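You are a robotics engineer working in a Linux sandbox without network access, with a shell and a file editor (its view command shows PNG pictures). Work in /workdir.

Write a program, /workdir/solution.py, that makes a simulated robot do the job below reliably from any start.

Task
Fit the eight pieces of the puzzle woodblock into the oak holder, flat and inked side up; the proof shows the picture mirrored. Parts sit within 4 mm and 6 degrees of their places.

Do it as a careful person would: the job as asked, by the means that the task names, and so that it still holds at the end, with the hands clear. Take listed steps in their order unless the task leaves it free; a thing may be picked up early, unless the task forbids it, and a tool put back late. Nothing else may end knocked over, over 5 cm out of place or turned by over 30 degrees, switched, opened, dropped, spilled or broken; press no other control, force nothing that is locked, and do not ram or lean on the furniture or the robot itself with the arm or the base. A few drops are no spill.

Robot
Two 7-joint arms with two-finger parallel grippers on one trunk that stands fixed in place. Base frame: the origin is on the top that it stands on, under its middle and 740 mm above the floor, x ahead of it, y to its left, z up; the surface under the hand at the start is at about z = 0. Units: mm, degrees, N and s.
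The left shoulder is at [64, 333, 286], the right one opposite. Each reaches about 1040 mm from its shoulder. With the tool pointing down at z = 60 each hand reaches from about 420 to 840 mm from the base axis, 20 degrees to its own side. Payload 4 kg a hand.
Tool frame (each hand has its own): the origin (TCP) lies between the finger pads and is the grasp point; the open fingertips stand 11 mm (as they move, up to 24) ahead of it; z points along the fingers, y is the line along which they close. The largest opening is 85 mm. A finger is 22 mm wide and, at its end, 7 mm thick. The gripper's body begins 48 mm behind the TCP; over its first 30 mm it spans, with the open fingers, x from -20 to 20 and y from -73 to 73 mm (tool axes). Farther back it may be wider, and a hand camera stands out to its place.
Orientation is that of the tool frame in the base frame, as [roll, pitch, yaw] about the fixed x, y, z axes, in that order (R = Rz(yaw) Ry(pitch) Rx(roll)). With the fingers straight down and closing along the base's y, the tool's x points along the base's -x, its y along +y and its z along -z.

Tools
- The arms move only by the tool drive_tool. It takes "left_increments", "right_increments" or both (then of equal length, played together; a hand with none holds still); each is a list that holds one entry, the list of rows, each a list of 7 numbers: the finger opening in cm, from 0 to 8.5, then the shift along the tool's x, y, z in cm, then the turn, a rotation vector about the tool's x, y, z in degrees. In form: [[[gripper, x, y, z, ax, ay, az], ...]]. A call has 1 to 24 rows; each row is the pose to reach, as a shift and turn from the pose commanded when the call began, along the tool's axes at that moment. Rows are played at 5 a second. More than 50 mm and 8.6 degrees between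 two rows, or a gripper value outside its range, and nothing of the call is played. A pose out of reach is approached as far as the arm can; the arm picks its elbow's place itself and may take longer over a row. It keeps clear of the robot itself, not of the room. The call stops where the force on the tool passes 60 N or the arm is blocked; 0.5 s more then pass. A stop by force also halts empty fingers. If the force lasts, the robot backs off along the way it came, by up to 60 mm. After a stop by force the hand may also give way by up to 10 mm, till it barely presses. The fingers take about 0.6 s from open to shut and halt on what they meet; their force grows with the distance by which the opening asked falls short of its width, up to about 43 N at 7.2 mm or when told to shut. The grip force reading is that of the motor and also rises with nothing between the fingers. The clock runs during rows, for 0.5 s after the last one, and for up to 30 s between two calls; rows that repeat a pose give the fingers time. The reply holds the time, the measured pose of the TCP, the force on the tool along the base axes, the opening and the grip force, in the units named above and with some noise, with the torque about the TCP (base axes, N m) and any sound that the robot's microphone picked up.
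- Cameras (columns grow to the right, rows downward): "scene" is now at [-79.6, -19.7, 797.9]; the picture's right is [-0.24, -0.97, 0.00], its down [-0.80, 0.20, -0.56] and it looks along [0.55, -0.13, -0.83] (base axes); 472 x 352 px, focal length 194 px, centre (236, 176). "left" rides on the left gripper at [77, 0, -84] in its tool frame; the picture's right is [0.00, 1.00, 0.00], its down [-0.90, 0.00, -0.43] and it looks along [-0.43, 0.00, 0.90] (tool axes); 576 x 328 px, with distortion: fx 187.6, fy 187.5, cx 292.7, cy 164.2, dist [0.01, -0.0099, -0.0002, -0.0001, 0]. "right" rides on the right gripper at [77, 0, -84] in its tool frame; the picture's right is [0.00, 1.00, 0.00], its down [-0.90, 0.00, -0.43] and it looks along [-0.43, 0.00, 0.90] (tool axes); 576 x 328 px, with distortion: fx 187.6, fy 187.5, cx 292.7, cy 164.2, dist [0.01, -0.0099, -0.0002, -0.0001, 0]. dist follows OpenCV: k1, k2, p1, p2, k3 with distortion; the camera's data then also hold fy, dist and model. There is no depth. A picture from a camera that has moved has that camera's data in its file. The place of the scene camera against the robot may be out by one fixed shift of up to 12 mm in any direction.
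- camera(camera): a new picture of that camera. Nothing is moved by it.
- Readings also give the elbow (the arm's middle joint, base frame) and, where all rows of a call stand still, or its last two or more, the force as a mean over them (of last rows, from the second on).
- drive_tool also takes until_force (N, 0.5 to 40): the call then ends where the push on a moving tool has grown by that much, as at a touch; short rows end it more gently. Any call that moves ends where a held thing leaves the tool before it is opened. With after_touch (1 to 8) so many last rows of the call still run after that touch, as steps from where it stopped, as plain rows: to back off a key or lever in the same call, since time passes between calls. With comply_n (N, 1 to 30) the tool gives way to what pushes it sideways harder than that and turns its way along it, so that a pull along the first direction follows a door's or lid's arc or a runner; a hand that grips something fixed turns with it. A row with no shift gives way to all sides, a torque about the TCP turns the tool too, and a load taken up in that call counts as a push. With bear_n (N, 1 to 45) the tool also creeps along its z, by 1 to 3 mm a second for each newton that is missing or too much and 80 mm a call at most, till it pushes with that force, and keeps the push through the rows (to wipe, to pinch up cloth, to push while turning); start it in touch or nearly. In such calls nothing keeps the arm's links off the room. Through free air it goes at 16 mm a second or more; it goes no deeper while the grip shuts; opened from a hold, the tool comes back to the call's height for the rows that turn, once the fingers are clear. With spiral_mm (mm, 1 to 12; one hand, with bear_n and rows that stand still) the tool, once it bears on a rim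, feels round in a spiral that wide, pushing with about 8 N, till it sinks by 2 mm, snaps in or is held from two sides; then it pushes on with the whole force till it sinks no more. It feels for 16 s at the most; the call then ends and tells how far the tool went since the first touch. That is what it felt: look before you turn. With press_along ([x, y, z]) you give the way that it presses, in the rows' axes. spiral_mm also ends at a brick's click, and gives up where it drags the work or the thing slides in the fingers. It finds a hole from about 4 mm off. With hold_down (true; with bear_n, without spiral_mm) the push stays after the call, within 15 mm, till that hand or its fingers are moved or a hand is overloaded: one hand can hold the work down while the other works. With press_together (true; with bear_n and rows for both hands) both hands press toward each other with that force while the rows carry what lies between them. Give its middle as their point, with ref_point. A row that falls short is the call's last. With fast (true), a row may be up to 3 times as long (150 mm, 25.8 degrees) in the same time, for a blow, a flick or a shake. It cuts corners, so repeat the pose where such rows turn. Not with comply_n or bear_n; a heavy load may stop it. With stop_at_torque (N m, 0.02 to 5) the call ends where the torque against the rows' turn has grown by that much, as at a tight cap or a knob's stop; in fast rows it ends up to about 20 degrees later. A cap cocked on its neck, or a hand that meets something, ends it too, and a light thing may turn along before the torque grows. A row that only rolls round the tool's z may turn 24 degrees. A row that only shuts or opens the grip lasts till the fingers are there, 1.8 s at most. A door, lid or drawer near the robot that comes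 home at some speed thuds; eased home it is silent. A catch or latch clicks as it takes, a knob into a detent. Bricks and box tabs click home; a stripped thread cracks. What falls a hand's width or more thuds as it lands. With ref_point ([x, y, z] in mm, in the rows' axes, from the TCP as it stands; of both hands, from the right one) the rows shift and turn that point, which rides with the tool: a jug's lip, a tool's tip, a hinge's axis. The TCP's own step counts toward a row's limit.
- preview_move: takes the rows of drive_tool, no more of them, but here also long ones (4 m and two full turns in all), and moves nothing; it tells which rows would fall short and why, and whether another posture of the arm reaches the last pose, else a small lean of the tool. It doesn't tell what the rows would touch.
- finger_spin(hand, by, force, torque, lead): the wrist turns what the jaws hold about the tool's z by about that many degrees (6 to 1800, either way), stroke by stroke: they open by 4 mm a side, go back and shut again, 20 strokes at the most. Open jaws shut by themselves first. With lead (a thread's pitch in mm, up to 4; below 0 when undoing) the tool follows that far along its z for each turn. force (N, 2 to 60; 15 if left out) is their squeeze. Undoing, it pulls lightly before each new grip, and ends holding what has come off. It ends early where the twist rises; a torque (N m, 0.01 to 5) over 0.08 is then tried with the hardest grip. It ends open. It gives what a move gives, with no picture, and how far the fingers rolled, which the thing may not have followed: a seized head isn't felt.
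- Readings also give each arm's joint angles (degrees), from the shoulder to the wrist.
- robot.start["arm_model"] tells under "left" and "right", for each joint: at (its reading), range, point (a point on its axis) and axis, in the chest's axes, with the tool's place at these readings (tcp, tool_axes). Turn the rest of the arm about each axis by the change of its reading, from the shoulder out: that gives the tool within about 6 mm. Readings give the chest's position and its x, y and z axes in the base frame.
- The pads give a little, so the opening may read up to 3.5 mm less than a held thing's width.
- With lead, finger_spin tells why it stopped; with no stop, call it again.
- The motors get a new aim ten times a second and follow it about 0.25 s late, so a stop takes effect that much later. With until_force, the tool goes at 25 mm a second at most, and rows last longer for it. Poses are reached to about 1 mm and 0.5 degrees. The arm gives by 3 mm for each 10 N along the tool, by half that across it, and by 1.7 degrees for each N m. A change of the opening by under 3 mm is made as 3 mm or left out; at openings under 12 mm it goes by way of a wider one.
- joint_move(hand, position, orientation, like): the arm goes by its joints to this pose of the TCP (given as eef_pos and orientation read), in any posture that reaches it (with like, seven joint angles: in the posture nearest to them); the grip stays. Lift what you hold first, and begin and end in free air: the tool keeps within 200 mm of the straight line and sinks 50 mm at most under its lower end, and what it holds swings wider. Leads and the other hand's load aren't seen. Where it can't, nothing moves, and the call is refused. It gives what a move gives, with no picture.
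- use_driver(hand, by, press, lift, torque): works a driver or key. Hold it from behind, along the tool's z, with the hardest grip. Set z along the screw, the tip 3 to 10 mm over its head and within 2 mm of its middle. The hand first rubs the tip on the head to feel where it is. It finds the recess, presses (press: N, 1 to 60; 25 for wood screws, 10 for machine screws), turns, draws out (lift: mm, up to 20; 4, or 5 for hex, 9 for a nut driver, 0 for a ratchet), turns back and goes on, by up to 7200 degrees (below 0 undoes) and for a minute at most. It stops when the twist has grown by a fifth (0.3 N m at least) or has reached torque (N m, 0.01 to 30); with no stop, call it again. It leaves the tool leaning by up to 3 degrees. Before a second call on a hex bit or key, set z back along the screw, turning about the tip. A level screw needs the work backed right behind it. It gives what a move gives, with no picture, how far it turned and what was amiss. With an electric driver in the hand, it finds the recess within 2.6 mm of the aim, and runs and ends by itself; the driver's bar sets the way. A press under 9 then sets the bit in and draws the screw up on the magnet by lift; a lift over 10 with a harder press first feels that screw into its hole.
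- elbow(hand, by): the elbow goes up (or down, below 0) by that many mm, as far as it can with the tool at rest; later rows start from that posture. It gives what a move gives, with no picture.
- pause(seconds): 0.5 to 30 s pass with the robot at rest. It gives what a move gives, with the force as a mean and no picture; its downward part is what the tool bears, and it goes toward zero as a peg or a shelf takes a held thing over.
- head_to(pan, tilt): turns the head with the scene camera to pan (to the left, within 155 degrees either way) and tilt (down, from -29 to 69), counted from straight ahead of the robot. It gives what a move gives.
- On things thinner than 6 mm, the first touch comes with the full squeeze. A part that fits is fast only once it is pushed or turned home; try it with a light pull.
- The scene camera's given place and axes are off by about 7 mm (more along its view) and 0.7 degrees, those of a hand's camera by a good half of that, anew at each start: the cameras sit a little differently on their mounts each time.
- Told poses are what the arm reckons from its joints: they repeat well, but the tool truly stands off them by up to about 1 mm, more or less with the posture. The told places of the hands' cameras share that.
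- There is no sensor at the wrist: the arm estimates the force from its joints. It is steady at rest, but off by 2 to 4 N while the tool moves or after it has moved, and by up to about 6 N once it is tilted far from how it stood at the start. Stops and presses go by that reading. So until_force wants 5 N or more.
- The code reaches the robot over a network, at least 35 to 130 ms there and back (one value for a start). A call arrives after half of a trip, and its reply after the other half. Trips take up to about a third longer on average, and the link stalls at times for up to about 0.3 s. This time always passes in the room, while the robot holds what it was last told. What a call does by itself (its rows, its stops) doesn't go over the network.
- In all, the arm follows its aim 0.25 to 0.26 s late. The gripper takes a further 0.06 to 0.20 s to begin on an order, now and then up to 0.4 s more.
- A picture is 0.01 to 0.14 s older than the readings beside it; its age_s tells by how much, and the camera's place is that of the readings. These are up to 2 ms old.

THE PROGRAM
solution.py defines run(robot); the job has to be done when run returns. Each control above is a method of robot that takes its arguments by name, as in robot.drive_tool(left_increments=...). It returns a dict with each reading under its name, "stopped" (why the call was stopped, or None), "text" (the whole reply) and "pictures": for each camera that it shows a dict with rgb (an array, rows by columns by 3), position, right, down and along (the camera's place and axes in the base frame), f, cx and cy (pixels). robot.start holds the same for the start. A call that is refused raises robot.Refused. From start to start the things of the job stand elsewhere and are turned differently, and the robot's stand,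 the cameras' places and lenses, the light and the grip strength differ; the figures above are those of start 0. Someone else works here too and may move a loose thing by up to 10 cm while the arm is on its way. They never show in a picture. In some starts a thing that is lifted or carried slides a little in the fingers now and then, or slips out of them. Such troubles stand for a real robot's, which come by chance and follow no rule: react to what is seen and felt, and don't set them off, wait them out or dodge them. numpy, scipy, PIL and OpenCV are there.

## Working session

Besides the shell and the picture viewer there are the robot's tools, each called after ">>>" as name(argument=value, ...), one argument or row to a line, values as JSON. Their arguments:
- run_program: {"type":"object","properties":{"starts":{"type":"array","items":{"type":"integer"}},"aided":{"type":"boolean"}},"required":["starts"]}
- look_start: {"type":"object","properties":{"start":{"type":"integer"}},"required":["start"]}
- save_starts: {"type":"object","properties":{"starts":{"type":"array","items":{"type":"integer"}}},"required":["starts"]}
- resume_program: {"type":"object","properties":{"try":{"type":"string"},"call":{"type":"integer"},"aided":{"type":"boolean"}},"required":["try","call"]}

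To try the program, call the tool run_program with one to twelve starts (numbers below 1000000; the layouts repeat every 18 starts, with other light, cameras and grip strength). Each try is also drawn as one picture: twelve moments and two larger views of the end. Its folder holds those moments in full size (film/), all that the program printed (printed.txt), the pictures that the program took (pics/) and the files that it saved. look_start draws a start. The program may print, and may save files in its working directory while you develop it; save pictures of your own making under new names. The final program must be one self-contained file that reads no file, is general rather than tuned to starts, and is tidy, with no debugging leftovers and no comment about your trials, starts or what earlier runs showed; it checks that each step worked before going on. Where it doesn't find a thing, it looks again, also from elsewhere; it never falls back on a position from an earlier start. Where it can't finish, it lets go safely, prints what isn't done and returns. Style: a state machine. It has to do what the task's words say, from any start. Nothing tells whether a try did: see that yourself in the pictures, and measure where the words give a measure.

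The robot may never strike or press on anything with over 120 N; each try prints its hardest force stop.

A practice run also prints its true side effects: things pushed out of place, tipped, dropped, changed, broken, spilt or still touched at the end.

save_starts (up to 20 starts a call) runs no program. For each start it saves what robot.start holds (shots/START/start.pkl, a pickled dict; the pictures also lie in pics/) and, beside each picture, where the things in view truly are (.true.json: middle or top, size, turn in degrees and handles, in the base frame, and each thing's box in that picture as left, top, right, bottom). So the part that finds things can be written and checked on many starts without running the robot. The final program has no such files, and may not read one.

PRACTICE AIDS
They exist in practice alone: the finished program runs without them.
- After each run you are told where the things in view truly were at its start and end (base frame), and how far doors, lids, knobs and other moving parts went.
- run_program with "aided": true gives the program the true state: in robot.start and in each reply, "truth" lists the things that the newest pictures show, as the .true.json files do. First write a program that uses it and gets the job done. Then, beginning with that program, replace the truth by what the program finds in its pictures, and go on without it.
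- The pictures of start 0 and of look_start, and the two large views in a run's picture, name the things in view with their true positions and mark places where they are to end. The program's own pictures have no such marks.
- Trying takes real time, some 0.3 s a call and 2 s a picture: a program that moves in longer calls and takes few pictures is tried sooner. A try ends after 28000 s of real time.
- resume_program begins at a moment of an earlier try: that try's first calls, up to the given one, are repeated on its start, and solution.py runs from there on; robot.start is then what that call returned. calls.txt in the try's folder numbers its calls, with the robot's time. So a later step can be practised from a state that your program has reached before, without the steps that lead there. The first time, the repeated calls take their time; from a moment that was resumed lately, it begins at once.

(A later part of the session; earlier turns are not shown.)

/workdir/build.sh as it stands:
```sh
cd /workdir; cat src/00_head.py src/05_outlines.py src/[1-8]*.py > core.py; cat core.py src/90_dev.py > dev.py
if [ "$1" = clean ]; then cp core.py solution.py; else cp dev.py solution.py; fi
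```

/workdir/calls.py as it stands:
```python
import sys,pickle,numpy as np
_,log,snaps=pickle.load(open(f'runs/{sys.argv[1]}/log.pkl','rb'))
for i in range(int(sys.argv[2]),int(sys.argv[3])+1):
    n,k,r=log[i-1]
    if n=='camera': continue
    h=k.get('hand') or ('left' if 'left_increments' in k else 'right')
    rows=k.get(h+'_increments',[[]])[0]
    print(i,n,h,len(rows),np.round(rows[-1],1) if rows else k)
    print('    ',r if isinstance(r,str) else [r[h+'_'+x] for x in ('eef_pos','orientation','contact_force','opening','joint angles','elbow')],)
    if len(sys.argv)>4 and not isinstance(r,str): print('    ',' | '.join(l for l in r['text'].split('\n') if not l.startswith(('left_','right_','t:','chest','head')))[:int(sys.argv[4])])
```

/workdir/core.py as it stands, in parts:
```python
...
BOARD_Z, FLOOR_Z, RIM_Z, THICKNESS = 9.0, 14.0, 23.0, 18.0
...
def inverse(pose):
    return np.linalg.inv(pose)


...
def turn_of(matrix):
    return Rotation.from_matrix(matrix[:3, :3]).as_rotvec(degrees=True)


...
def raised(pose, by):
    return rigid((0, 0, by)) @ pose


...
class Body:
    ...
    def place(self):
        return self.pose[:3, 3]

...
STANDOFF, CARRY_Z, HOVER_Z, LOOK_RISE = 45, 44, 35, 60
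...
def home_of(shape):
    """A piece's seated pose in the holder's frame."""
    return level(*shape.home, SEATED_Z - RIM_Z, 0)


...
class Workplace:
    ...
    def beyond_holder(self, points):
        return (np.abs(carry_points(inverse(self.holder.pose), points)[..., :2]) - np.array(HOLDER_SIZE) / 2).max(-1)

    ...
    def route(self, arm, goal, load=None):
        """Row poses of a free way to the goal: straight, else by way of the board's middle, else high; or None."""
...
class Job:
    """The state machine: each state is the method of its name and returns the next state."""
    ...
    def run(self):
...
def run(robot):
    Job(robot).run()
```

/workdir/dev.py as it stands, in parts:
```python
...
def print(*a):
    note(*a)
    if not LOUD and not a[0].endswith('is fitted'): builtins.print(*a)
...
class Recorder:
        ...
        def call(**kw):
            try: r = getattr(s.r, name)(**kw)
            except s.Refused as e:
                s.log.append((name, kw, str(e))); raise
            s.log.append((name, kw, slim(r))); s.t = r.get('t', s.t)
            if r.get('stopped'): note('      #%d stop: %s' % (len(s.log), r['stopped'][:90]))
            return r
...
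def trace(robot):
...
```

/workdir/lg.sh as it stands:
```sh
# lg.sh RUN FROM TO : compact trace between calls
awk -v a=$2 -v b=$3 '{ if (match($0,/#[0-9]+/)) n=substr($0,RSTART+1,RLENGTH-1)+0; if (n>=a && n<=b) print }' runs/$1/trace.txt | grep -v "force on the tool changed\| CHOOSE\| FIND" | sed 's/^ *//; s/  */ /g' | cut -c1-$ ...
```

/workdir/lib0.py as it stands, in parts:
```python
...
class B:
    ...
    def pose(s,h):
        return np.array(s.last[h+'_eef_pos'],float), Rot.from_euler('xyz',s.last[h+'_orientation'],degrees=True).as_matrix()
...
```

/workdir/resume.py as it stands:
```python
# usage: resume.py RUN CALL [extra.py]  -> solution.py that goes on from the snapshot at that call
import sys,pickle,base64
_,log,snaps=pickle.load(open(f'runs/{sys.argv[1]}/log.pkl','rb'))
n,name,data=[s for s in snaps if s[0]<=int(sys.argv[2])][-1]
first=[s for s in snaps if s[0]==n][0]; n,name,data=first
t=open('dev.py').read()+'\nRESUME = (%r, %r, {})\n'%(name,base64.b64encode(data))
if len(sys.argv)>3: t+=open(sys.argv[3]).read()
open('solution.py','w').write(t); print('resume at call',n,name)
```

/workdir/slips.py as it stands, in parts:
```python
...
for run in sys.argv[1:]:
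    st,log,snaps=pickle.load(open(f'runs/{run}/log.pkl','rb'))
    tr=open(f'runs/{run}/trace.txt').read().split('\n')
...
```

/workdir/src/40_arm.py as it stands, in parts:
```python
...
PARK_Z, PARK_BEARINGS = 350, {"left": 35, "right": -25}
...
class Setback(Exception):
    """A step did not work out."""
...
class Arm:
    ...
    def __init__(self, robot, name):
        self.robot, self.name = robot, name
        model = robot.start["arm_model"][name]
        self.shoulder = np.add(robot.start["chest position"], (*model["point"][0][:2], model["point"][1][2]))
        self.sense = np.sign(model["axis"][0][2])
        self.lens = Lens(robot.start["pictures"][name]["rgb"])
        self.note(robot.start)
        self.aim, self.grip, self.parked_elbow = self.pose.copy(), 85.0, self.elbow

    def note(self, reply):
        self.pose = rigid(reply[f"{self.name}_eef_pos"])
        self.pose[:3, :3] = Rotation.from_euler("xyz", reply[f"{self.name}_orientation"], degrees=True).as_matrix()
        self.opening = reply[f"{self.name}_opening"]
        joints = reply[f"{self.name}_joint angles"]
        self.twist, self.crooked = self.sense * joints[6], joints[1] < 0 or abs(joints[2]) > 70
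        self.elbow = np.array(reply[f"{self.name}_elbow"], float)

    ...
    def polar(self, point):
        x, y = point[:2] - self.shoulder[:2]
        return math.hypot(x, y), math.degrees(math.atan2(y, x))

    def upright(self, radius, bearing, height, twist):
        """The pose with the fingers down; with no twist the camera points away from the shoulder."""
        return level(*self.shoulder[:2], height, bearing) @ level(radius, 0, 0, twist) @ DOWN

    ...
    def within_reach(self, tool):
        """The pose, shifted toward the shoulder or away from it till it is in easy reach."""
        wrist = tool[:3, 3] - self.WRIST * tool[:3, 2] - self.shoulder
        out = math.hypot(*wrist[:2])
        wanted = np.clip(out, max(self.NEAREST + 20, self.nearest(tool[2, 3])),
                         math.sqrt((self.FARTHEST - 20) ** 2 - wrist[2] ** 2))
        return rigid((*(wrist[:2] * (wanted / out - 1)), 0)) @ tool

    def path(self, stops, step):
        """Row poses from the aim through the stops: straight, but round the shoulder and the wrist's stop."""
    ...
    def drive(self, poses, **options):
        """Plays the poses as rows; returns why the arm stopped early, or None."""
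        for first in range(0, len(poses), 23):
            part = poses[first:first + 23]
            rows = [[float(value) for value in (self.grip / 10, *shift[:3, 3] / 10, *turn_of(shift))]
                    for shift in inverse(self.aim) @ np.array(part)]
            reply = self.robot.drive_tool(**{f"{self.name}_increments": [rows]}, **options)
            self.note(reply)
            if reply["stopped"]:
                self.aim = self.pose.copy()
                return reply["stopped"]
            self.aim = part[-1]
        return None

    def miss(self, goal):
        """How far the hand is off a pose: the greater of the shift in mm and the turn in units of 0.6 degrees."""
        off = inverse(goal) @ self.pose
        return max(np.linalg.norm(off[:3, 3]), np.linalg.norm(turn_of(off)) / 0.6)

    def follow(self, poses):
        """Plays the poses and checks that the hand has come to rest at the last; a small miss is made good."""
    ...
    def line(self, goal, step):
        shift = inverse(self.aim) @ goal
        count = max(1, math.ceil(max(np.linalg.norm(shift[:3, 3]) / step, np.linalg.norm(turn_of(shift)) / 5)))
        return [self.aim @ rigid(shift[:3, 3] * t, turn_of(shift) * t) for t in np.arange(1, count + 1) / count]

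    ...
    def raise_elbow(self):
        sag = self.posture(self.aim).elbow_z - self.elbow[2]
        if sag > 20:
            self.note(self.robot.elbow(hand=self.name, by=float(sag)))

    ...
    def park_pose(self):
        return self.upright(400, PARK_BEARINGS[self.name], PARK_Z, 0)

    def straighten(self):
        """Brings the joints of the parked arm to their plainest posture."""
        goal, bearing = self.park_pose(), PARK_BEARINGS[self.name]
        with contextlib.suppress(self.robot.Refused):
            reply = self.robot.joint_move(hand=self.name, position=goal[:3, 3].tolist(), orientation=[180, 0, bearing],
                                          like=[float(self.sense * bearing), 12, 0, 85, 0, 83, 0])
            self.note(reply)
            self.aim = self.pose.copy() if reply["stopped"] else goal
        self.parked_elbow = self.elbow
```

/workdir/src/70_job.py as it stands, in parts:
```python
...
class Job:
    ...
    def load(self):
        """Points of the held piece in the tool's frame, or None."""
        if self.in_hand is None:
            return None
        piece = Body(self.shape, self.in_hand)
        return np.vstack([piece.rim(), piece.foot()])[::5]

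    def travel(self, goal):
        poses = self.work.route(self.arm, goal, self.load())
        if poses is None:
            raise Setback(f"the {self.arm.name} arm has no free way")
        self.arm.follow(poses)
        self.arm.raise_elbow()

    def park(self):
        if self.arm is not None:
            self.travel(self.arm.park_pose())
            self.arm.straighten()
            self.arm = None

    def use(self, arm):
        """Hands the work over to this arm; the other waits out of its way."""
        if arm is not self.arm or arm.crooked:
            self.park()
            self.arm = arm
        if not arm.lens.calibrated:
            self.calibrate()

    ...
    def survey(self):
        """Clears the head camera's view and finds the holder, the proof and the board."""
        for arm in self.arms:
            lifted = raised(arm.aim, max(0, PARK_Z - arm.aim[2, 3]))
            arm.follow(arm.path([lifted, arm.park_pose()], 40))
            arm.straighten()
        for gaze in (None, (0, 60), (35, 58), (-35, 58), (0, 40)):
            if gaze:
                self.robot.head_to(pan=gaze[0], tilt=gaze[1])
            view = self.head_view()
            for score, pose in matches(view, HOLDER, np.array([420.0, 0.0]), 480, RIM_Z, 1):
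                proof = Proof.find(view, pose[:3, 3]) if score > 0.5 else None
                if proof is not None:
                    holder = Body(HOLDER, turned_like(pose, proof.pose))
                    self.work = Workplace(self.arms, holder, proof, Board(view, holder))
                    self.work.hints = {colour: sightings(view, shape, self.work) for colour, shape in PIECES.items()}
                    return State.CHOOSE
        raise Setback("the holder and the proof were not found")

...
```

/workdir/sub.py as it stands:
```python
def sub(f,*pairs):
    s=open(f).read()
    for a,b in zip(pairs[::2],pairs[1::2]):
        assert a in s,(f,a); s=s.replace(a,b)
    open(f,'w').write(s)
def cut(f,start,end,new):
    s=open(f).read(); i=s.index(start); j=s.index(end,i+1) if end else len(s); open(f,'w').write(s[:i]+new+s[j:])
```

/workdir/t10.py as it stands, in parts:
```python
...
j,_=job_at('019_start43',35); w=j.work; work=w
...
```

View /workdir/v/a.png

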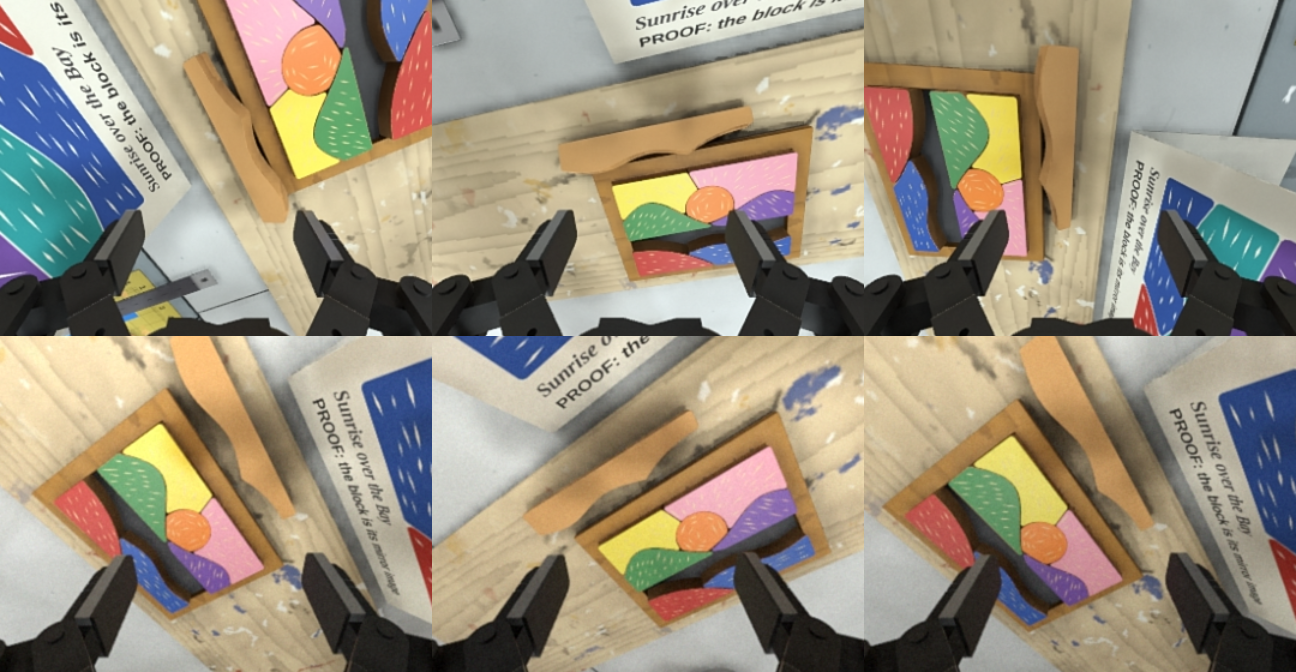

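```bash
cd /workdir && export OMP_NUM_THREADS=1; python - <<'EOF'
from sub import sub,cut
sub('src/40_arm.py','''        self.twist, self.crooked = self.sense * joints[6], joints[1] < 0 or abs(joints[2]) > 70
''','''        self.twist = self.sense * joints[6]
        self.crooked |= joints[1] < 0 or abs(joints[2]) > 70 or joints[5] < 0
''','''        self.note(robot.start)
        self.aim, self.grip, self.parked_elbow = self.pose.copy(), 85.0, self.elbow
''','''        self.crooked = False
        self.note(robot.start)
        self.aim, self.grip, self.parked_elbow = self.pose.copy(), 85.0, self.elbow
''','''            self.aim = self.pose.copy()
            raise Setback(stopped or f"the {self.name} arm fell short")
''','''            self.aim = self.pose.copy()
            self.crooked |= not stopped
            raise Setback(stopped or f"the {self.name} arm fell short")
''')
t=open('src/40_arm.py').read(); i=t.index('    def straighten(self):')
t=t[:i]+'''    def straighten(self):
        """Lifts the hand over everything on the table and brings the joints to their plainest posture there."""
        if self.aim[2, 3] < PARK_Z - 10:
            self.drive(self.line(self.within_reach(raised(self.aim, PARK_Z - self.aim[2, 3])), 30))
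        radius, bearing = self.polar(self.pose[:3, 3])
        goal = self.within_reach(self.upright(radius, bearing, PARK_Z, 0))
        with contextlib.suppress(self.robot.Refused):
            self.note(self.robot.joint_move(hand=self.name, position=goal[:3, 3].tolist(), orientation=[180, 0, bearing],
                                            like=[float(self.sense * bearing), 12, 0, 85, 0, 83, 0]))
        self.aim, self.crooked = goal if self.miss(goal) < 5 else self.pose.copy(), False

    def park(self, poses):
        self.follow(poses)
        self.straighten()
        self.parked_elbow = self.elbow
'''
open('src/40_arm.py','w').write(t)
sub('src/70_job.py','''    def travel(self, goal):
        poses = self.work.route(self.arm, goal, self.load())
        if poses is None:
            raise Setback(f"the {self.arm.name} arm has no free way")
        self.arm.follow(poses)
        self.arm.raise_elbow()

    def park(self):
        if self.arm is not None:
            self.travel(self.arm.park_pose())
            self.arm.straighten()
            self.arm = None
''','''    def way_to(self, goal):
        if self.arm.crooked and self.in_hand is None:
            self.arm.straighten()
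        poses = self.work.route(self.arm, goal, self.load())
        if poses is None:
            self.arm.crooked = True
            raise Setback(f"the {self.arm.name} arm has no free way")
        return poses

    def travel(self, goal):
        self.arm.follow(self.way_to(goal))
        self.arm.raise_elbow()

    def park(self):
        if self.arm is not None:
            self.arm.park(self.way_to(self.arm.park_pose()))
            self.arm = None
''','if arm is not self.arm or arm.crooked:','if arm is not self.arm:','''            arm.follow(arm.path([lifted, arm.park_pose()], 40))
            arm.straighten()
''','''            arm.park(arm.path([lifted, arm.park_pose()], 40))
''')
EOF
sh build.sh; python resume.py 019_start43 242 x2.py
```

```text
resume at call 242 choose
```

>>> resume_program(
  try="019_start43",
  call=242,
)

```text
start 43: the program ran to its end; ended at 571 s after 123 calls; force stops 0; side effects: none; picture: runs/022_start43/film.png
truly, at the start (base frame, mm): orange woodblock piece middle [377.0, 587.0, 18.0], turned 8.0 degrees; yellow woodblock piece middle [296.0, 397.0, 18.0], turned -67.0 degrees; pink woodblock piece middle [351.0, -20.0, 18.0], turned -178.0 degrees; green woodblock piece middle [283.0, 511.0, 18.0], turned -112.0 degrees; purple woodblock piece middle [473.0, -162.0, 18.0], turned 72.0 degrees; teal woodblock piece middle [432.0, 406.0, 18.0], turned 41.0 degrees; blue woodblock piece middle [217.0, -37.0, 17.0], turned 46.0 degrees; red woodblock piece middle [342.0, -103.0, 18.0], turned 171.0 degrees; woodblock proof middle [600.0, 110.0, 120.0], turned -90.0 degrees; oak block holder middle [340.0, 210.0, 16.0], turned -90.0 degrees; woodblock work board middle [360.0, 210.0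, 5.0], turned -90.0 degrees; titanium white pail handle middle [788.0, 657.0, 105.0], turned to 126.0 degrees (shut -126.0, open 126.0); paint pail lid middle [778.0, 707.0, 171.0], turned 12.0 degrees; painted card cut-out middle [835.0, 518.0, 6.0], turned 104.0 degrees; steel ruler middle [862.0, 408.0, 3.0], turned 89.0 degrees; painted card cut-out middle [845.0, 524.0, 5.0], turned 101.0 degrees
truly, at the end (base frame, mm): orange woodblock piece middle [363.0, 206.0, 23.0], turned -90.0 degrees; yellow woodblock piece middle [382.0, 258.0, 23.0], turned -90.0 degrees; pink woodblock piece middle [379.0, 171.0, 23.0], turned -90.0 degrees; green woodblock piece middle [356.0, 254.0, 23.0], turned -89.0 degrees; purple woodblock piece middle [350.0, 163.0, 23.0], turned -90.0 degrees; teal woodblock piece middle [315.0, 210.0, 23.0], turned -91.0 degrees; blue woodblock piece middle [292.0, 178.0, 23.0], turned -90.0 degrees; red woodblock piece middle [295.0, 255.0, 23.0], turned -90.0 degrees
truly, parts that move: titanium white pail handle turns from -126 (shut) to 126 (open) degrees: 126 at the start, 126 to 126 on the way, 126 at the end
TURN_UP teal: the grip is not as wide as the piece
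All eight pieces lie in the holder.
```

```bash
cd /workdir && sh lg.sh 022_start43 0 200 160 | head -40
```

```text
#6 feel left 0.0 z 32.9
#12 feel left 13.2 z 132.5
#13 feel left 12.2 z 132.5
#16 SABOTAGED teal 38
#22 observe -
#22 bare_patches [array([445.31, 253.84, 27. ])]
#22 t=395 TURN_UP teal left
#29 fit_tumbled [449.74 258.55 16.49] x [0.02 1. 0.06] z [ 0.86 0.02 -0.51] low 0.0
#32 feel left 0.0 z 42.4
TURN_UP teal: the grip is not as wide as the piece
#33 t=418 RECOVER teal left
#35 t=420 SET_ASIDE teal left
#37 feel left 5.6 z 43.3
#42 observe -
#42 bare_patches [array([479.39, 297.06, 27. ])]
#42 t=437 TURN_UP teal left
#48 fit_tumbled [477.19 309.72 8.19] x [0.04 1. 0.04] z [-0.01 0.04 -1. ] low 4.0
#51 feel left 0.0 z 36.9
#53 t=460 SET_ASIDE teal left
#55 feel left 10.4 z 115.4
#60 observe -
#65 observe -
#67 observe -
#69 observe -
#69 bare_patches [array([ 366.12, -138.53, 27. ])]
#69 t=488 TURN_UP teal left
#77 fit_tumbled [ 351.68 -134.2 26.76] x [ 0.16 -0.99 -0.01] z [-0.99 -0.16 -0. ] low 7.0
#80 feel left 0.0 z 51.2
#82 t=516 SET_ASIDE teal left
#84 feel left 8.4 z 48.4
#89 observe teal(353.0 -68.7 27.0 yaw -80.3 tilt 0.0)
#89 t=529 PICK teal left
#89 best_grasp cost 1.7 left lean 0 roll 0 w 23.7 at [-2. 1.42] fits True twist -27
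#91 observe teal(353.1 -68.5 27.0 yaw -80.3 tilt 0.0)
#93 feel left 0.0 z 44.6
#97 t=537 CARRY teal left
#98 t=540 INSERT teal left
#99 see_over_holder at [-0.11 0.03 0.23] entry [-0.06 0.41 -0.04] clear 0.62 of 0.94 bottom 43.0..43.6 inhand [-0.1 0. 0.2] [-0.1 -0. 0.1]
#101 see_over_holder at [-0.03 1.03 -0.29] entry [-0.05 0.43 -0.05] clear 0.32 of 0.95 bottom 35.0..35.3 inhand [-0.2 0. 0.3] [-0.2 0.1 0.1]
#103 see_over_holder at [ 0.33 0.69 -0.31] entry [-0.04 0.46 -0.04] clear 0.63 of 0.96 bottom 35.7..35.9 inhand [-0.2 -0.5 0.4] [-0.3 0.1 0.1]
```

```bash
cd /workdir && export OMP_NUM_THREADS=1; python calls.py 022_start43 54 68 | cut -c1-150; python - <<'EOF'
import cv2,numpy as np,glob
fs=sorted(glob.glob('runs/022_start43/pics/*.png'))
print([f[-14:] for f in fs])
ims=[cv2.resize(cv2.imread(f),(576,328)) for f in fs[9:13]]
cv2.imwrite('v/a.png',np.vstack([np.hstack(ims[:2]),np.hstack(ims[2:])]))
EOF
```

```text
54 drive_tool left 17 [  0.  -25.4  -4.9  12.2  -8.   97.8  42.8]
     [[421.6, 52.1, 150.1], [-179.7, -61.1, 49.4], [1.0, -2.8, -0.8], 24.8, [85.5, 53.7, 28.1, 92.0, 34.5, 70.4, -133.4], [93.0, -9.0, 533.0]]
55 drive_tool left 12 [ 0.  -4.   0.   2.2  0.   0.  -0. ]
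     [[422.2, 51.8, 115.4], [-179.7, -61.1, 49.5], [1.3, -2.1, -0.7], 24.8, [85.1, 57.7, 27.6, 91.8, 33.7, 67.7, -135.7], [96.1, -25.0, 508.1]]
56 drive_tool left 1 [ 3.4  0.   0.   0.   0.   0.  -0. ]
     [[421.7, 52.3, 115.4], [-179.6, -61.1, 49.4], [1.4, -1.5, -1.3], 34.4, [85.2, 57.6, 27.6, 92.0, 33.7, 67.6, -135.8], [96.2, -24.9, 509.0]]
57 drive_tool left 14 [ 3.4  0.   0.  -7.5  0.   0.  -0. ]
     [[379.2, 2.4, 151.2], [-179.7, -61.1, 49.4], [1.6, -0.7, -2.1], 34.4, [89.4, 56.2, 26.3, 84.0, 30.5, 78.8, -133.0], [70.0, -20.9, 518.1]]
58 drive_tool left 5 [ 3.4  4.4 -0.  -2.4  0.   0.  -0. ]
     [[379.5, 2.3, 201.3], [-179.7, -61.1, 49.4], [-0.9, -2.6, -2.6], 34.8, [89.9, 51.3, 27.4, 83.1, 31.7, 82.9, -129.4], [67.0, 0.1, 545.9]]
59 drive_tool left 12 [  8.5  -0.    2.   11.3  27.3 -57.  -46.6]
     [[457.2, 64.9, 146.8], [179.8, 0.0, 101.5], [0.0, -2.2, -1.7], 85.2, [47.8, 32.9, 21.6, 94.8, -14.0, 54.8, -122.7], [218.9, 164.1, 638.0]]
61 drive_tool left 15 [  8.5  49.9   2.8 -20.3   0.   -0.   66.3]
     [[387.7, 559.9, 350.1], [179.9, 0.2, 35.0], [1.4, -3.2, -3.6], 85.2, [-11.6, 12.8, 30.7, 85.4, -6.6, 83.8, 7.4], [152.8, 356.1, 695.2]]
62 joint_move left 0 {'hand': 'left', 'position': [387.7, 559.9, 350.0], 'orientation': [180, 0, 35.03660012816695], 'like': [-35.03660012816695, 12, 
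     [[387.6, 560.0, 350.0], [179.9, 0.2, 35.0], [2.5, -1.4, -1.3], 85.2, [-34.8, 12.2, 0.6, 84.6, -0.2, 83.3, 0.5], [130.2, 385.0, 697.1]]
64 drive_tool left 7 [  8.5 -12.8  10.7  15.3  -0.   -0.   21.5]
     [[343.6, 397.8, 197.0], [-179.9, 0.0, 13.5], [3.3, -1.6, -0.3], 85.2, [-22.2, 6.8, -9.4, 122.2, 1.5, 51.1, -1.6], [103.1, 353.1, 704.1]]
66 drive_tool left 7 [ 8.5 -7.7 20.8  0.   0.  -0.  44. ]
     [[317.3, 177.5, 197.0], [-179.9, -0.1, -30.5], [-0.3, -0.7, 0.6], 85.2, [4.5, 9.1, -29.2, 120.7, 5.8, 51.4, -6.6], [123.9, 331.1, 702.1]]
68 drive_tool left 9 [ 8.5 11.4 29.5  0.   0.  -0.  35.5]
     [[266.1, -134.1, 196.5], [-179.8, -0.1, -66.0], [1.5, -0.8, -1.1], 85.2, [44.8, 37.3, -36.7, 82.5, 23.3, 67.8, -18.7], [244.2, 157.0, 623.0]]
['s/282_left.png', 's/306_left.png', 's/310_left.png', 's/312_left.png', 's/314_left.png', 's/328_left.png', 's/330_left.png', 's/333_left.png', 's/335_left.png', 's/348_left.png', '/351_scene.png', 's/353_left.png', 's/355_left.png', 's/357_left.png', 's/360_left.png', 's/362_left.png', 's/365_left.png', 's/378_left.png', 's/380_left.png', 's/383_left.png', 's/386_left.png', 's/389_left.png', 's/391_left.png', 's/393_left.png', 's/395_left.png', 's/399_left.png', 's/407_left.png', 's/409_left.png', 's/411_left.png']
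```

View /workdir/v/a.png

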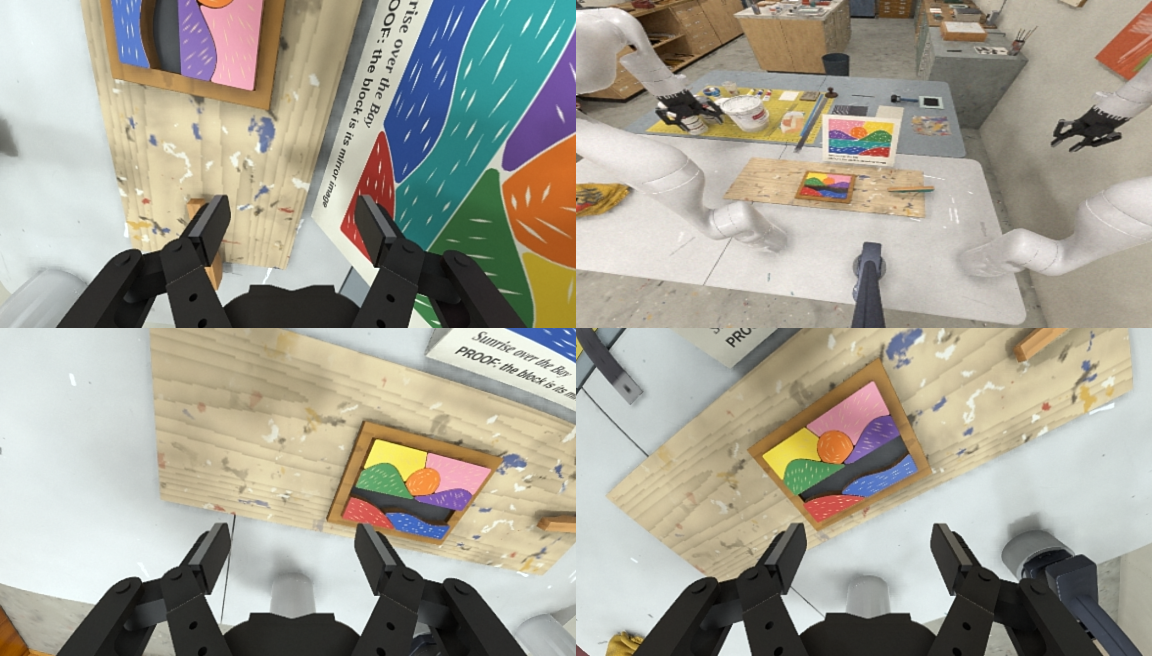

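```bash
cd /workdir && export OMP_NUM_THREADS=1; cat > x3.py <<'EOF'
def experiment(job):
    job.arms[0].crooked = job.arms[1].crooked = False
    rng, done, carry = np.random.default_rng(int(job.work.holder.place[0] * 1000) + SEED), {}, Job.carry
    def evil(j):
        done[j.colour] = done.get(j.colour, 0) + 1
        if done[j.colour] == 1 or (done[j.colour] == 2 and rng.random() < 0.4):
            goal = raised(j.work.holder.pose @ home_of(j.shape), CARRY_Z - FLOOR_Z) @ inverse(j.in_hand)
            poses = j.way_to(goal)
            near = [i for i, p in enumerate(poses) if j.work.beyond_holder((p @ j.in_hand)[:3, 3]) < 35]
            k = max(1, int(rng.choice(near)))
            rows = [[float(v) for v in (0 if i < k else (j.arm.opening + 7) / 10, *s[:3, 3] / 10, *turn_of(s))]
                    for i, s in enumerate(inverse(j.arm.aim) @ np.array((poses + [goal] * 2)[:k + 2]))]
            if len(rows) <= 24:
                j.arm.note(j.robot.drive_tool(**{j.arm.name + '_increments': [rows]})); j.arm.aim = j.arm.pose.copy()
                j.setbacks[j.colour] -= 1
                raise Setback('DROPPED')
        return carry(j)
    Job.carry = evil
    job.run()
SEED = 0
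EOF
grep -m3 "CHOOSE" runs/019_start39/trace.txt;  python resume.py 019_start39 4 x3.py
```

```text
#7 t=19 CHOOSE None 
#18 t=38 CHOOSE red right
#57 t=89 CHOOSE red right
resume at call 0 survey
```

```bash
cd /workdir && export OMP_NUM_THREADS=1; python resume.py 019_start39 7 x3.py
```

```text
resume at call 7 choose
```

>>> resume_program(
  try="019_start39",
  call=7,
)

```text
start 39: the program ran to its end; ended at 894 s after 627 calls; force stops 0; side effects: none; picture: runs/023_start39/film.png
truly, at the start (base frame, mm): orange woodblock piece middle [377.0, 373.0, 18.0], turned -104.0 degrees; yellow woodblock piece middle [350.0, 212.0, 18.0], turned -143.0 degrees; pink woodblock piece middle [416.0, -191.0, 18.0], turned -82.0 degrees; green woodblock piece middle [278.0, 350.0, 18.0], turned -140.0 degrees; purple woodblock piece middle [479.0, -289.0, 18.0], turned 11.0 degrees; teal woodblock piece middle [459.0, 259.0, 18.0], turned -90.0 degrees; blue woodblock piece middle [213.0, -302.0, 16.0], turned -15.0 degrees; red woodblock piece middle [340.0, -372.0, 18.0], turned -10.0 degrees; oak block holder middle [340.0, 10.0, 16.0], turned -90.0 degrees; woodblock work board middle [360.0, 10.0, 5.0], turned -90.0 degrees; woodblock proof middle [600.0, -90.0, 120.0], turned -90.0 degrees
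truly, at the end (base frame, mm): orange woodblock piece middle [364.0, 5.0, 23.0], turned -90.0 degrees; yellow woodblock piece middle [382.0, 57.0, 23.0], turned -90.0 degrees; pink woodblock piece middle [379.0, -29.0, 23.0], turned -90.0 degrees; green woodblock piece middle [357.0, 52.0, 23.0], turned -90.0 degrees; purple woodblock piece middle [351.0, -38.0, 23.0], turned -90.0 degrees; teal woodblock piece middle [320.0, 15.0, 31.0], turned -91.0 degrees; blue woodblock piece middle [292.0, -22.0, 23.0], turned -90.0 degrees; red woodblock piece middle [296.0, 55.0, 23.0], turned -90.0 degrees; paint jar lid middle [688.0, 781.0, 160.0], turned 24.0 degrees; paint pail lid middle [778.0, 507.0, 171.0], turned 12.0 degrees; paint jar middle [688.0, 781.0, 125.0], turned 24.0 degrees
truly, parts that move: titanium white pail handle turns from -126 (shut) to 126 (open) degrees: 126 at the start, 126 to 126 on the way, 126 at the end
CARRY red: DROPPED
CARRY blue: DROPPED
CARRY blue: DROPPED
CARRY pink: DROPPED
CARRY yellow: DROPPED
PICK orange: the piece has moved
CARRY orange: DROPPED
CARRY orange: DROPPED
CARRY green: DROPPED
CARRY green: DROPPED
CARRY purple: DROPPED
CARRY teal: DROPPED
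PRESS teal: the left arm fell short
PRESS teal: the left arm fell short
PRESS teal: the left arm fell short
PRESS teal: the left arm fell short
PRESS teal: the left arm fell short
PRESS teal: the left arm fell short
PICK teal: there is no way to grasp the piece
PICK teal: there is no way to grasp the piece
PICK teal: there is no way to grasp the piece
PICK teal: there is no way to grasp the piece
PICK teal: there is no way to grasp the piece
PICK teal: there is no way to grasp the piece
green is out of place
purple is out of place
VERIFY green: the piece is not seated
PICK green: there is no way to grasp the piece
PICK purple: there is no way to grasp the piece
PICK green: there is no way to grasp the piece
PICK purple: there is no way to grasp the piece
PICK green: there is no way to grasp the piece
PICK purple: there is no way to grasp the piece
PICK green: there is no way to grasp the piece
PICK purple: there is no way to grasp the piece
PICK green: there is no way to grasp the piece
PICK purple: there is no way to grasp the piece
PICK green: there is no way to grasp the piece
PICK purple: there is no way to grasp the piece
PICK green: there is no way to grasp the piece
PICK purple: there is no way to grasp the piece
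PICK green: there is no way to grasp the piece
PICK purple: there is no way to grasp the piece
PICK green: there is no way to grasp the piece
purple is out of place
Not fitted: green, purple, teal
```

```bash
cd /workdir && n=$(grep "CARRY teal" runs/023_start39/trace.txt | head -1 | sed 's/#\([0-9]*\).*/\1/'); sh lg.sh 023_start39 $n $((n+50)) 170 | head -50; python calls.py 023_start39 $((n+4)) $((n+16)) 200 | cut -c1-230
```

```text
bash: CARRY teal: DROPPED: arithmetic syntax error in expression (error token is "teal: DROPPED")
bash: CARRY teal: DROPPED: arithmetic syntax error in expression (error token is "teal: DROPPED")
```

```bash
cd /workdir && n=$(grep "^#.*CARRY teal" runs/023_start39/trace.txt | head -1 | sed 's/#\([0-9]*\).*/\1/'); sh lg.sh 023_start39 $n $((n+50)) 170 | head -40; python calls.py 023_start39 $((n+4)) $((n+14)) 200 | cut -c1-230
```

```text
#52 t=107 CARRY red right
#53 t=110 INSERT red right
#54 see_over_holder at [-0.06 -0.21 0.54] entry [3.46 3.81 0.04] clear 0.50 of 4.38 bottom 42.6..43.0 inhand [-0. 0.3 0.1] [ 0.2 -0.4 0. ]
#56 see_over_holder at [ 3.09 3.79 -0.24] entry [3.46 3.81 0.04] clear 3.94 of 4.38 bottom 35.9..36.7 inhand [-0.5 0.5 0.2] [ 0.2 -0.5 -0. ]
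#57 feel left 2.2 z 46.5
#58 see_over_holder at [ 2.49 3.91 -0.21] entry [3.46 3.81 0.04] clear 3.35 of 4.38 bottom 13.2..14.2 inhand [-0.3 0.1 0.2] [ 0.2 -0.4 0.2]
#61 t=119 VERIFY red right
#62 see_in_holder [ 1.96 4.07 -0.08] z 32.0..32.0 felt False holder (339.1 9.3 23.0 yaw -90.2 tilt 0.0)
#62 t=119 PRESS red right
#65 feel left 3.5 z 54.5
#71 t=132 VERIFY red right
#72 see_in_holder [-0.35 0.15 0.12] z 32.0..32.0 felt True holder (339.3 9.5 23.0 yaw -90.2 tilt 0.0)
red is fitted
#72 t=132 PICK blue right
#72 best_grasp cost 8.5 left lean 0 roll 0 w 23.8 at [22. -2.91] fits True twist 66
#85 best_fit pink n1 r5 merit 0.00 
#85 observe teal(462.1 251.3 27.0 yaw -89.6 tilt 0.0)
#85 best_fit yellow n2 r12 merit 0.52 (366.7 206.1 25.6 yaw 73.3 tilt 0.4)
#85 best_fit yellow n4 r12 merit 0.55 (368.2 207.6 26.1 yaw 75.2 tilt 3.9)
#85 best_fit pink n1 r5 merit 0.00 
#85 observe teal(462.3 251.1 27.0 yaw -89.6 tilt 0.0)
#85 calibrate left [ 3.23 1.01 -4.03] [ 0.38 -0.01 -0.07] holder (340.1 10.4 23.0 yaw -89.9 tilt 0.0)
#87 observe blue(213.8 -303.7 25.2 yaw -15.0 tilt 7.8)
#89 feel left 0.0 z 43.7
CARRY blue: DROPPED
#94 t=171 RECOVER blue left
#98 best_fit pink n1 r5 merit 0.41 (424.8 -196.8 26.8 yaw -82.3 tilt 2.1)
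#98 observe blue(258.3 -138.0 24.6 yaw -41.0 tilt 2.5)
#98 t=175 PICK blue left
#98 best_grasp cost 1.2 left lean 0 roll 0 w 23.8 at [22. -2.91] fits True twist 22
#100 best_fit pink n1 r5 merit 0.65 (423.2 -197.7 29.8 yaw -81.8 tilt 1.4)
#100 best_fit pink n1 r2 merit 0.61 (425.0 -196.9 27.0 yaw -81.3 tilt 0.0)
#100 observe blue(257.9 -137.7 27.0 yaw -41.0 tilt 0.0) pink(423.2 -197.7 29.8 yaw -81.8 tilt 1.4)
#102 feel left 0.0 z 42.9
CARRY blue: DROPPED
#107 t=185 RECOVER blue left
#111 best_fit pink n1 r5 merit 0.00 
#111 observe -
#111 bare_patches [array([ 257.43, -132.53, 27. ])]
#111 t=188 TURN_UP blue left
4 elbow right 0 {'hand': 'right', 'by': 40.92975049541144}
     [[342.4, 12.2, 122.8], [180.0, -0.1, 140.4], [0.4, -0.5, -0.4], 85.2, [37.2, 32.4, -19.1, 102.0, 13.6, 47.8, 77.6], [241.8, -198.8, 641.9]]
     
6 drive_tool right 13 [ 8.5  0.4 -2.3 -3.  -0.  -0.  89.5]
     [[324.6, -3.6, 152.6], [-179.9, -0.1, 51.1], [0.8, 0.4, -2.6], 85.2, [53.7, 25.3, 4.1, 105.2, -2.4, 49.5, 2.6], [170.9, -188.0, 666.0]]
     right joints allow a turn about the tool's z of: [240.0, -240.0]
8 drive_tool right 14 [ 8.5  2.3  0.4  3.   0.  -0.  90.5]
     [[342.0, 12.3, 122.7], [179.9, -0.1, -39.6], [0.5, 0.3, 1.1], 85.2, [69.1, 32.3, 27.5, 103.3, -18.9, 49.1, -72.4], [146.9, -120.2, 640.0]]
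     right joints allow a turn about the tool's z of: [140.0, -320.0]
10 drive_tool right 11 [ 8.5 21.9 30.4 -2.4  0.  -0.  42.6]
     [[317.2, -361.9, 147.1], [-179.8, 0.0, -82.1], [0.9, -1.1, -0.7], 85.2, [37.3, 10.5, 51.7, 134.2, -13.0, 39.7, -58.1], [130.0, -287.0, 699.0]]
     right joints allow a turn about the tool's z of: [200.0, -250.0]
12 drive_tool right 11 [  5.8   0.4   0.8   6.   -0.    0.  -72.6]
     [[309.7, -366.9, 86.9], [179.8, 0.2, -9.6], [-0.1, 0.3, 1.1], 58.3, [10.5, 18.7, 23.6, 139.6, -17.6, 24.4, 18.6], [196.2, -311.0, 684.1]]
     right joints allow a turn about the tool's z of: [270.0, -280.0]
14 drive_tool right 3 [ 5.8 -0.  -0.   2.3 -0.  -0.   0.2]
     [[309.5, -366.6, 63.6], [179.8, 0.3, -9.6], [0.2, 0.5, 1.4], 58.0, [6.1, 23.1, 18.6, 141.0, -22.5, 18.6, 22.9], [226.9, -318.1, 671.9]]
     right joints allow a turn about the tool's z of: [260.0, -260.0]
```

```bash
cd /workdir && cat > at.sh <<'EOF'
# at.sh RUN PATTERN [lines] [width]: trace from the first line matching the pattern
grep -v "force on the tool changed\| CHOOSE\| FIND " runs/$1/trace.txt | sed 's/^ *//; s/  */ /g' | grep -m1 -A${3:-30} -B${5:-0} "$2" | cut -c1-${4:-160}
EOF
sh at.sh 023_start39 "CARRY teal: DROPPED" 22; grep -c TURN_UP runs/023_start39/trace.txt; grep -A6 TURN_UP runs/023_start39/trace.txt | grep -v "force on\|best_fit" | cut -c1-150
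```

```text
CARRY teal: DROPPED
#449 t=619 RECOVER teal left
#453 observe teal(315.7 3.7 29.5 yaw -94.2 tilt 27.0)
#453 t=623 PRESS teal left
PRESS teal: the left arm fell short
#457 t=628 RECOVER teal left
#460 t=632 PRESS teal left
PRESS teal: the left arm fell short
#466 t=642 RECOVER teal left
#469 t=646 PRESS teal left
PRESS teal: the left arm fell short
#475 t=656 RECOVER teal left
#478 t=660 PRESS teal left
PRESS teal: the left arm fell short
#484 t=669 RECOVER teal left
#487 t=673 PRESS teal left
PRESS teal: the left arm fell short
#493 t=683 RECOVER teal left
#496 t=686 PRESS teal left
PRESS teal: the left arm fell short
#502 t=696 RECOVER teal left
#505 t=700 PICK teal left
#505 best_grasp none
2
#24 t=56 TURN_UP red right
      #30 fit_tumbled [ 279.08 -144.14   25.34] x [ 0.31 -0.95  0.  ] z [-0.95 -0.31 -0.03] low 9.2
      #35 feel left 0.0 z 55.8
#37 t=82 SET_ASIDE red right
      #39 feel left 10.5 z 50.4
#42 t=93 CHOOSE red right
--
#111 t=188 TURN_UP blue left
      #117 fit_tumbled [ 247.64 -133.93   24.2 ] x [ 0.7  -0.72 -0.  ] z [-0.72 -0.69 -0.04] low 9.2
      #120 feel left 0.0 z 47.8
#122 t=212 SET_ASIDE blue left
      #125 feel left 10.0 z 43.8
#128 t=224 CHOOSE blue left
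```

```bash
cd /workdir && export OMP_NUM_THREADS=1; cat > pics.py <<'EOF'
# pics.py RUN x0,y0,x1,y1 scale cols call... : camera calls of a (possibly resumed) run
import sys,glob,pickle,cv2,numpy as np
run=sys.argv[1]; x0,y0,x1,y1=map(int,sys.argv[2].split(',')); k=float(sys.argv[3]); cols=int(sys.argv[4])
_,log,_=pickle.load(open(f'runs/{run}/log.pkl','rb'))
cams=[i+1 for i,(n,_,r) in enumerate(log) if not isinstance(r,str) for _ in r['pictures']]
fs=sorted(glob.glob(f'runs/{run}/pics/*.png'),key=lambda f:int(f.rsplit('/',1)[1].split('_')[0]))[-len(cams):]
ims=[]
for c in map(int,sys.argv[5:]):
    c=min(cams,key=lambda x:abs(x-c)); im=cv2.resize(cv2.resize(cv2.imread(fs[cams.index(c)]),(576,328))[y0:y1,x0:x1],None,fx=k,fy=k,interpolation=cv2.INTER_CUBIC)
    cv2.putText(im,str(c),(4,18),0,.6,(0,255,255),2); ims.append(im)
while len(ims)%cols: ims.append(ims[0]*0)
cv2.imwrite('v/a.png',np.vstack([np.hstack(ims[i:i+cols]) for i in range(0,len(ims),cols)]))
EOF
python pics.py 023_start39 170,20,430,230 2.3 2 453 505 508; python calls.py 023_start39 454 457 | cut -c1-150
```

```text
454 drive_tool left 3 [ 0.   0.1 -1.3  5.9  0.   0.  -6.9]
     [[317.9, 21.6, 87.5], [179.7, 0.0, -60.0], [0.1, -0.4, 0.0], 0.0, [39.3, 31.6, -14.5, 112.2, 11.9, 37.6, -1.1], [233.0, 194.9, 644.9]]
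455 drive_tool left 3 [ 0.   0.  -0.   2.1  0.   0.  -0. ]
     [[316.8, 21.1, 72.9], [179.7, -0.2, -60.1], [-3.6, 2.4, 14.1], 0.0, [40.0, 33.2, -13.7, 113.2, 12.6, 34.8, -1.9], [239.0, 186.9, 639.0]]
456 drive_tool left 3 [ 0.  0.  0.  0.  0. -0.  0.]
     [[316.8, 21.1, 72.8], [179.7, -0.3, -60.1], [-3.6, 2.3, 14.0], 0.0, [40.0, 33.2, -13.7, 113.3, 12.6, 34.8, -1.9], [239.0, 186.9, 639.0]]
457 drive_tool left 3 [ 0.   0.1 -0.1  0.6  0.3 -0.3 -0.2]
     [[316.9, 21.0, 72.5], [-179.8, -0.3, -60.1], [-9.5, 4.9, 28.8], 0.0, [40.6, 33.1, -13.3, 113.4, 13.0, 34.6, -2.4], [236.8, 185.2, 639.2]]
```

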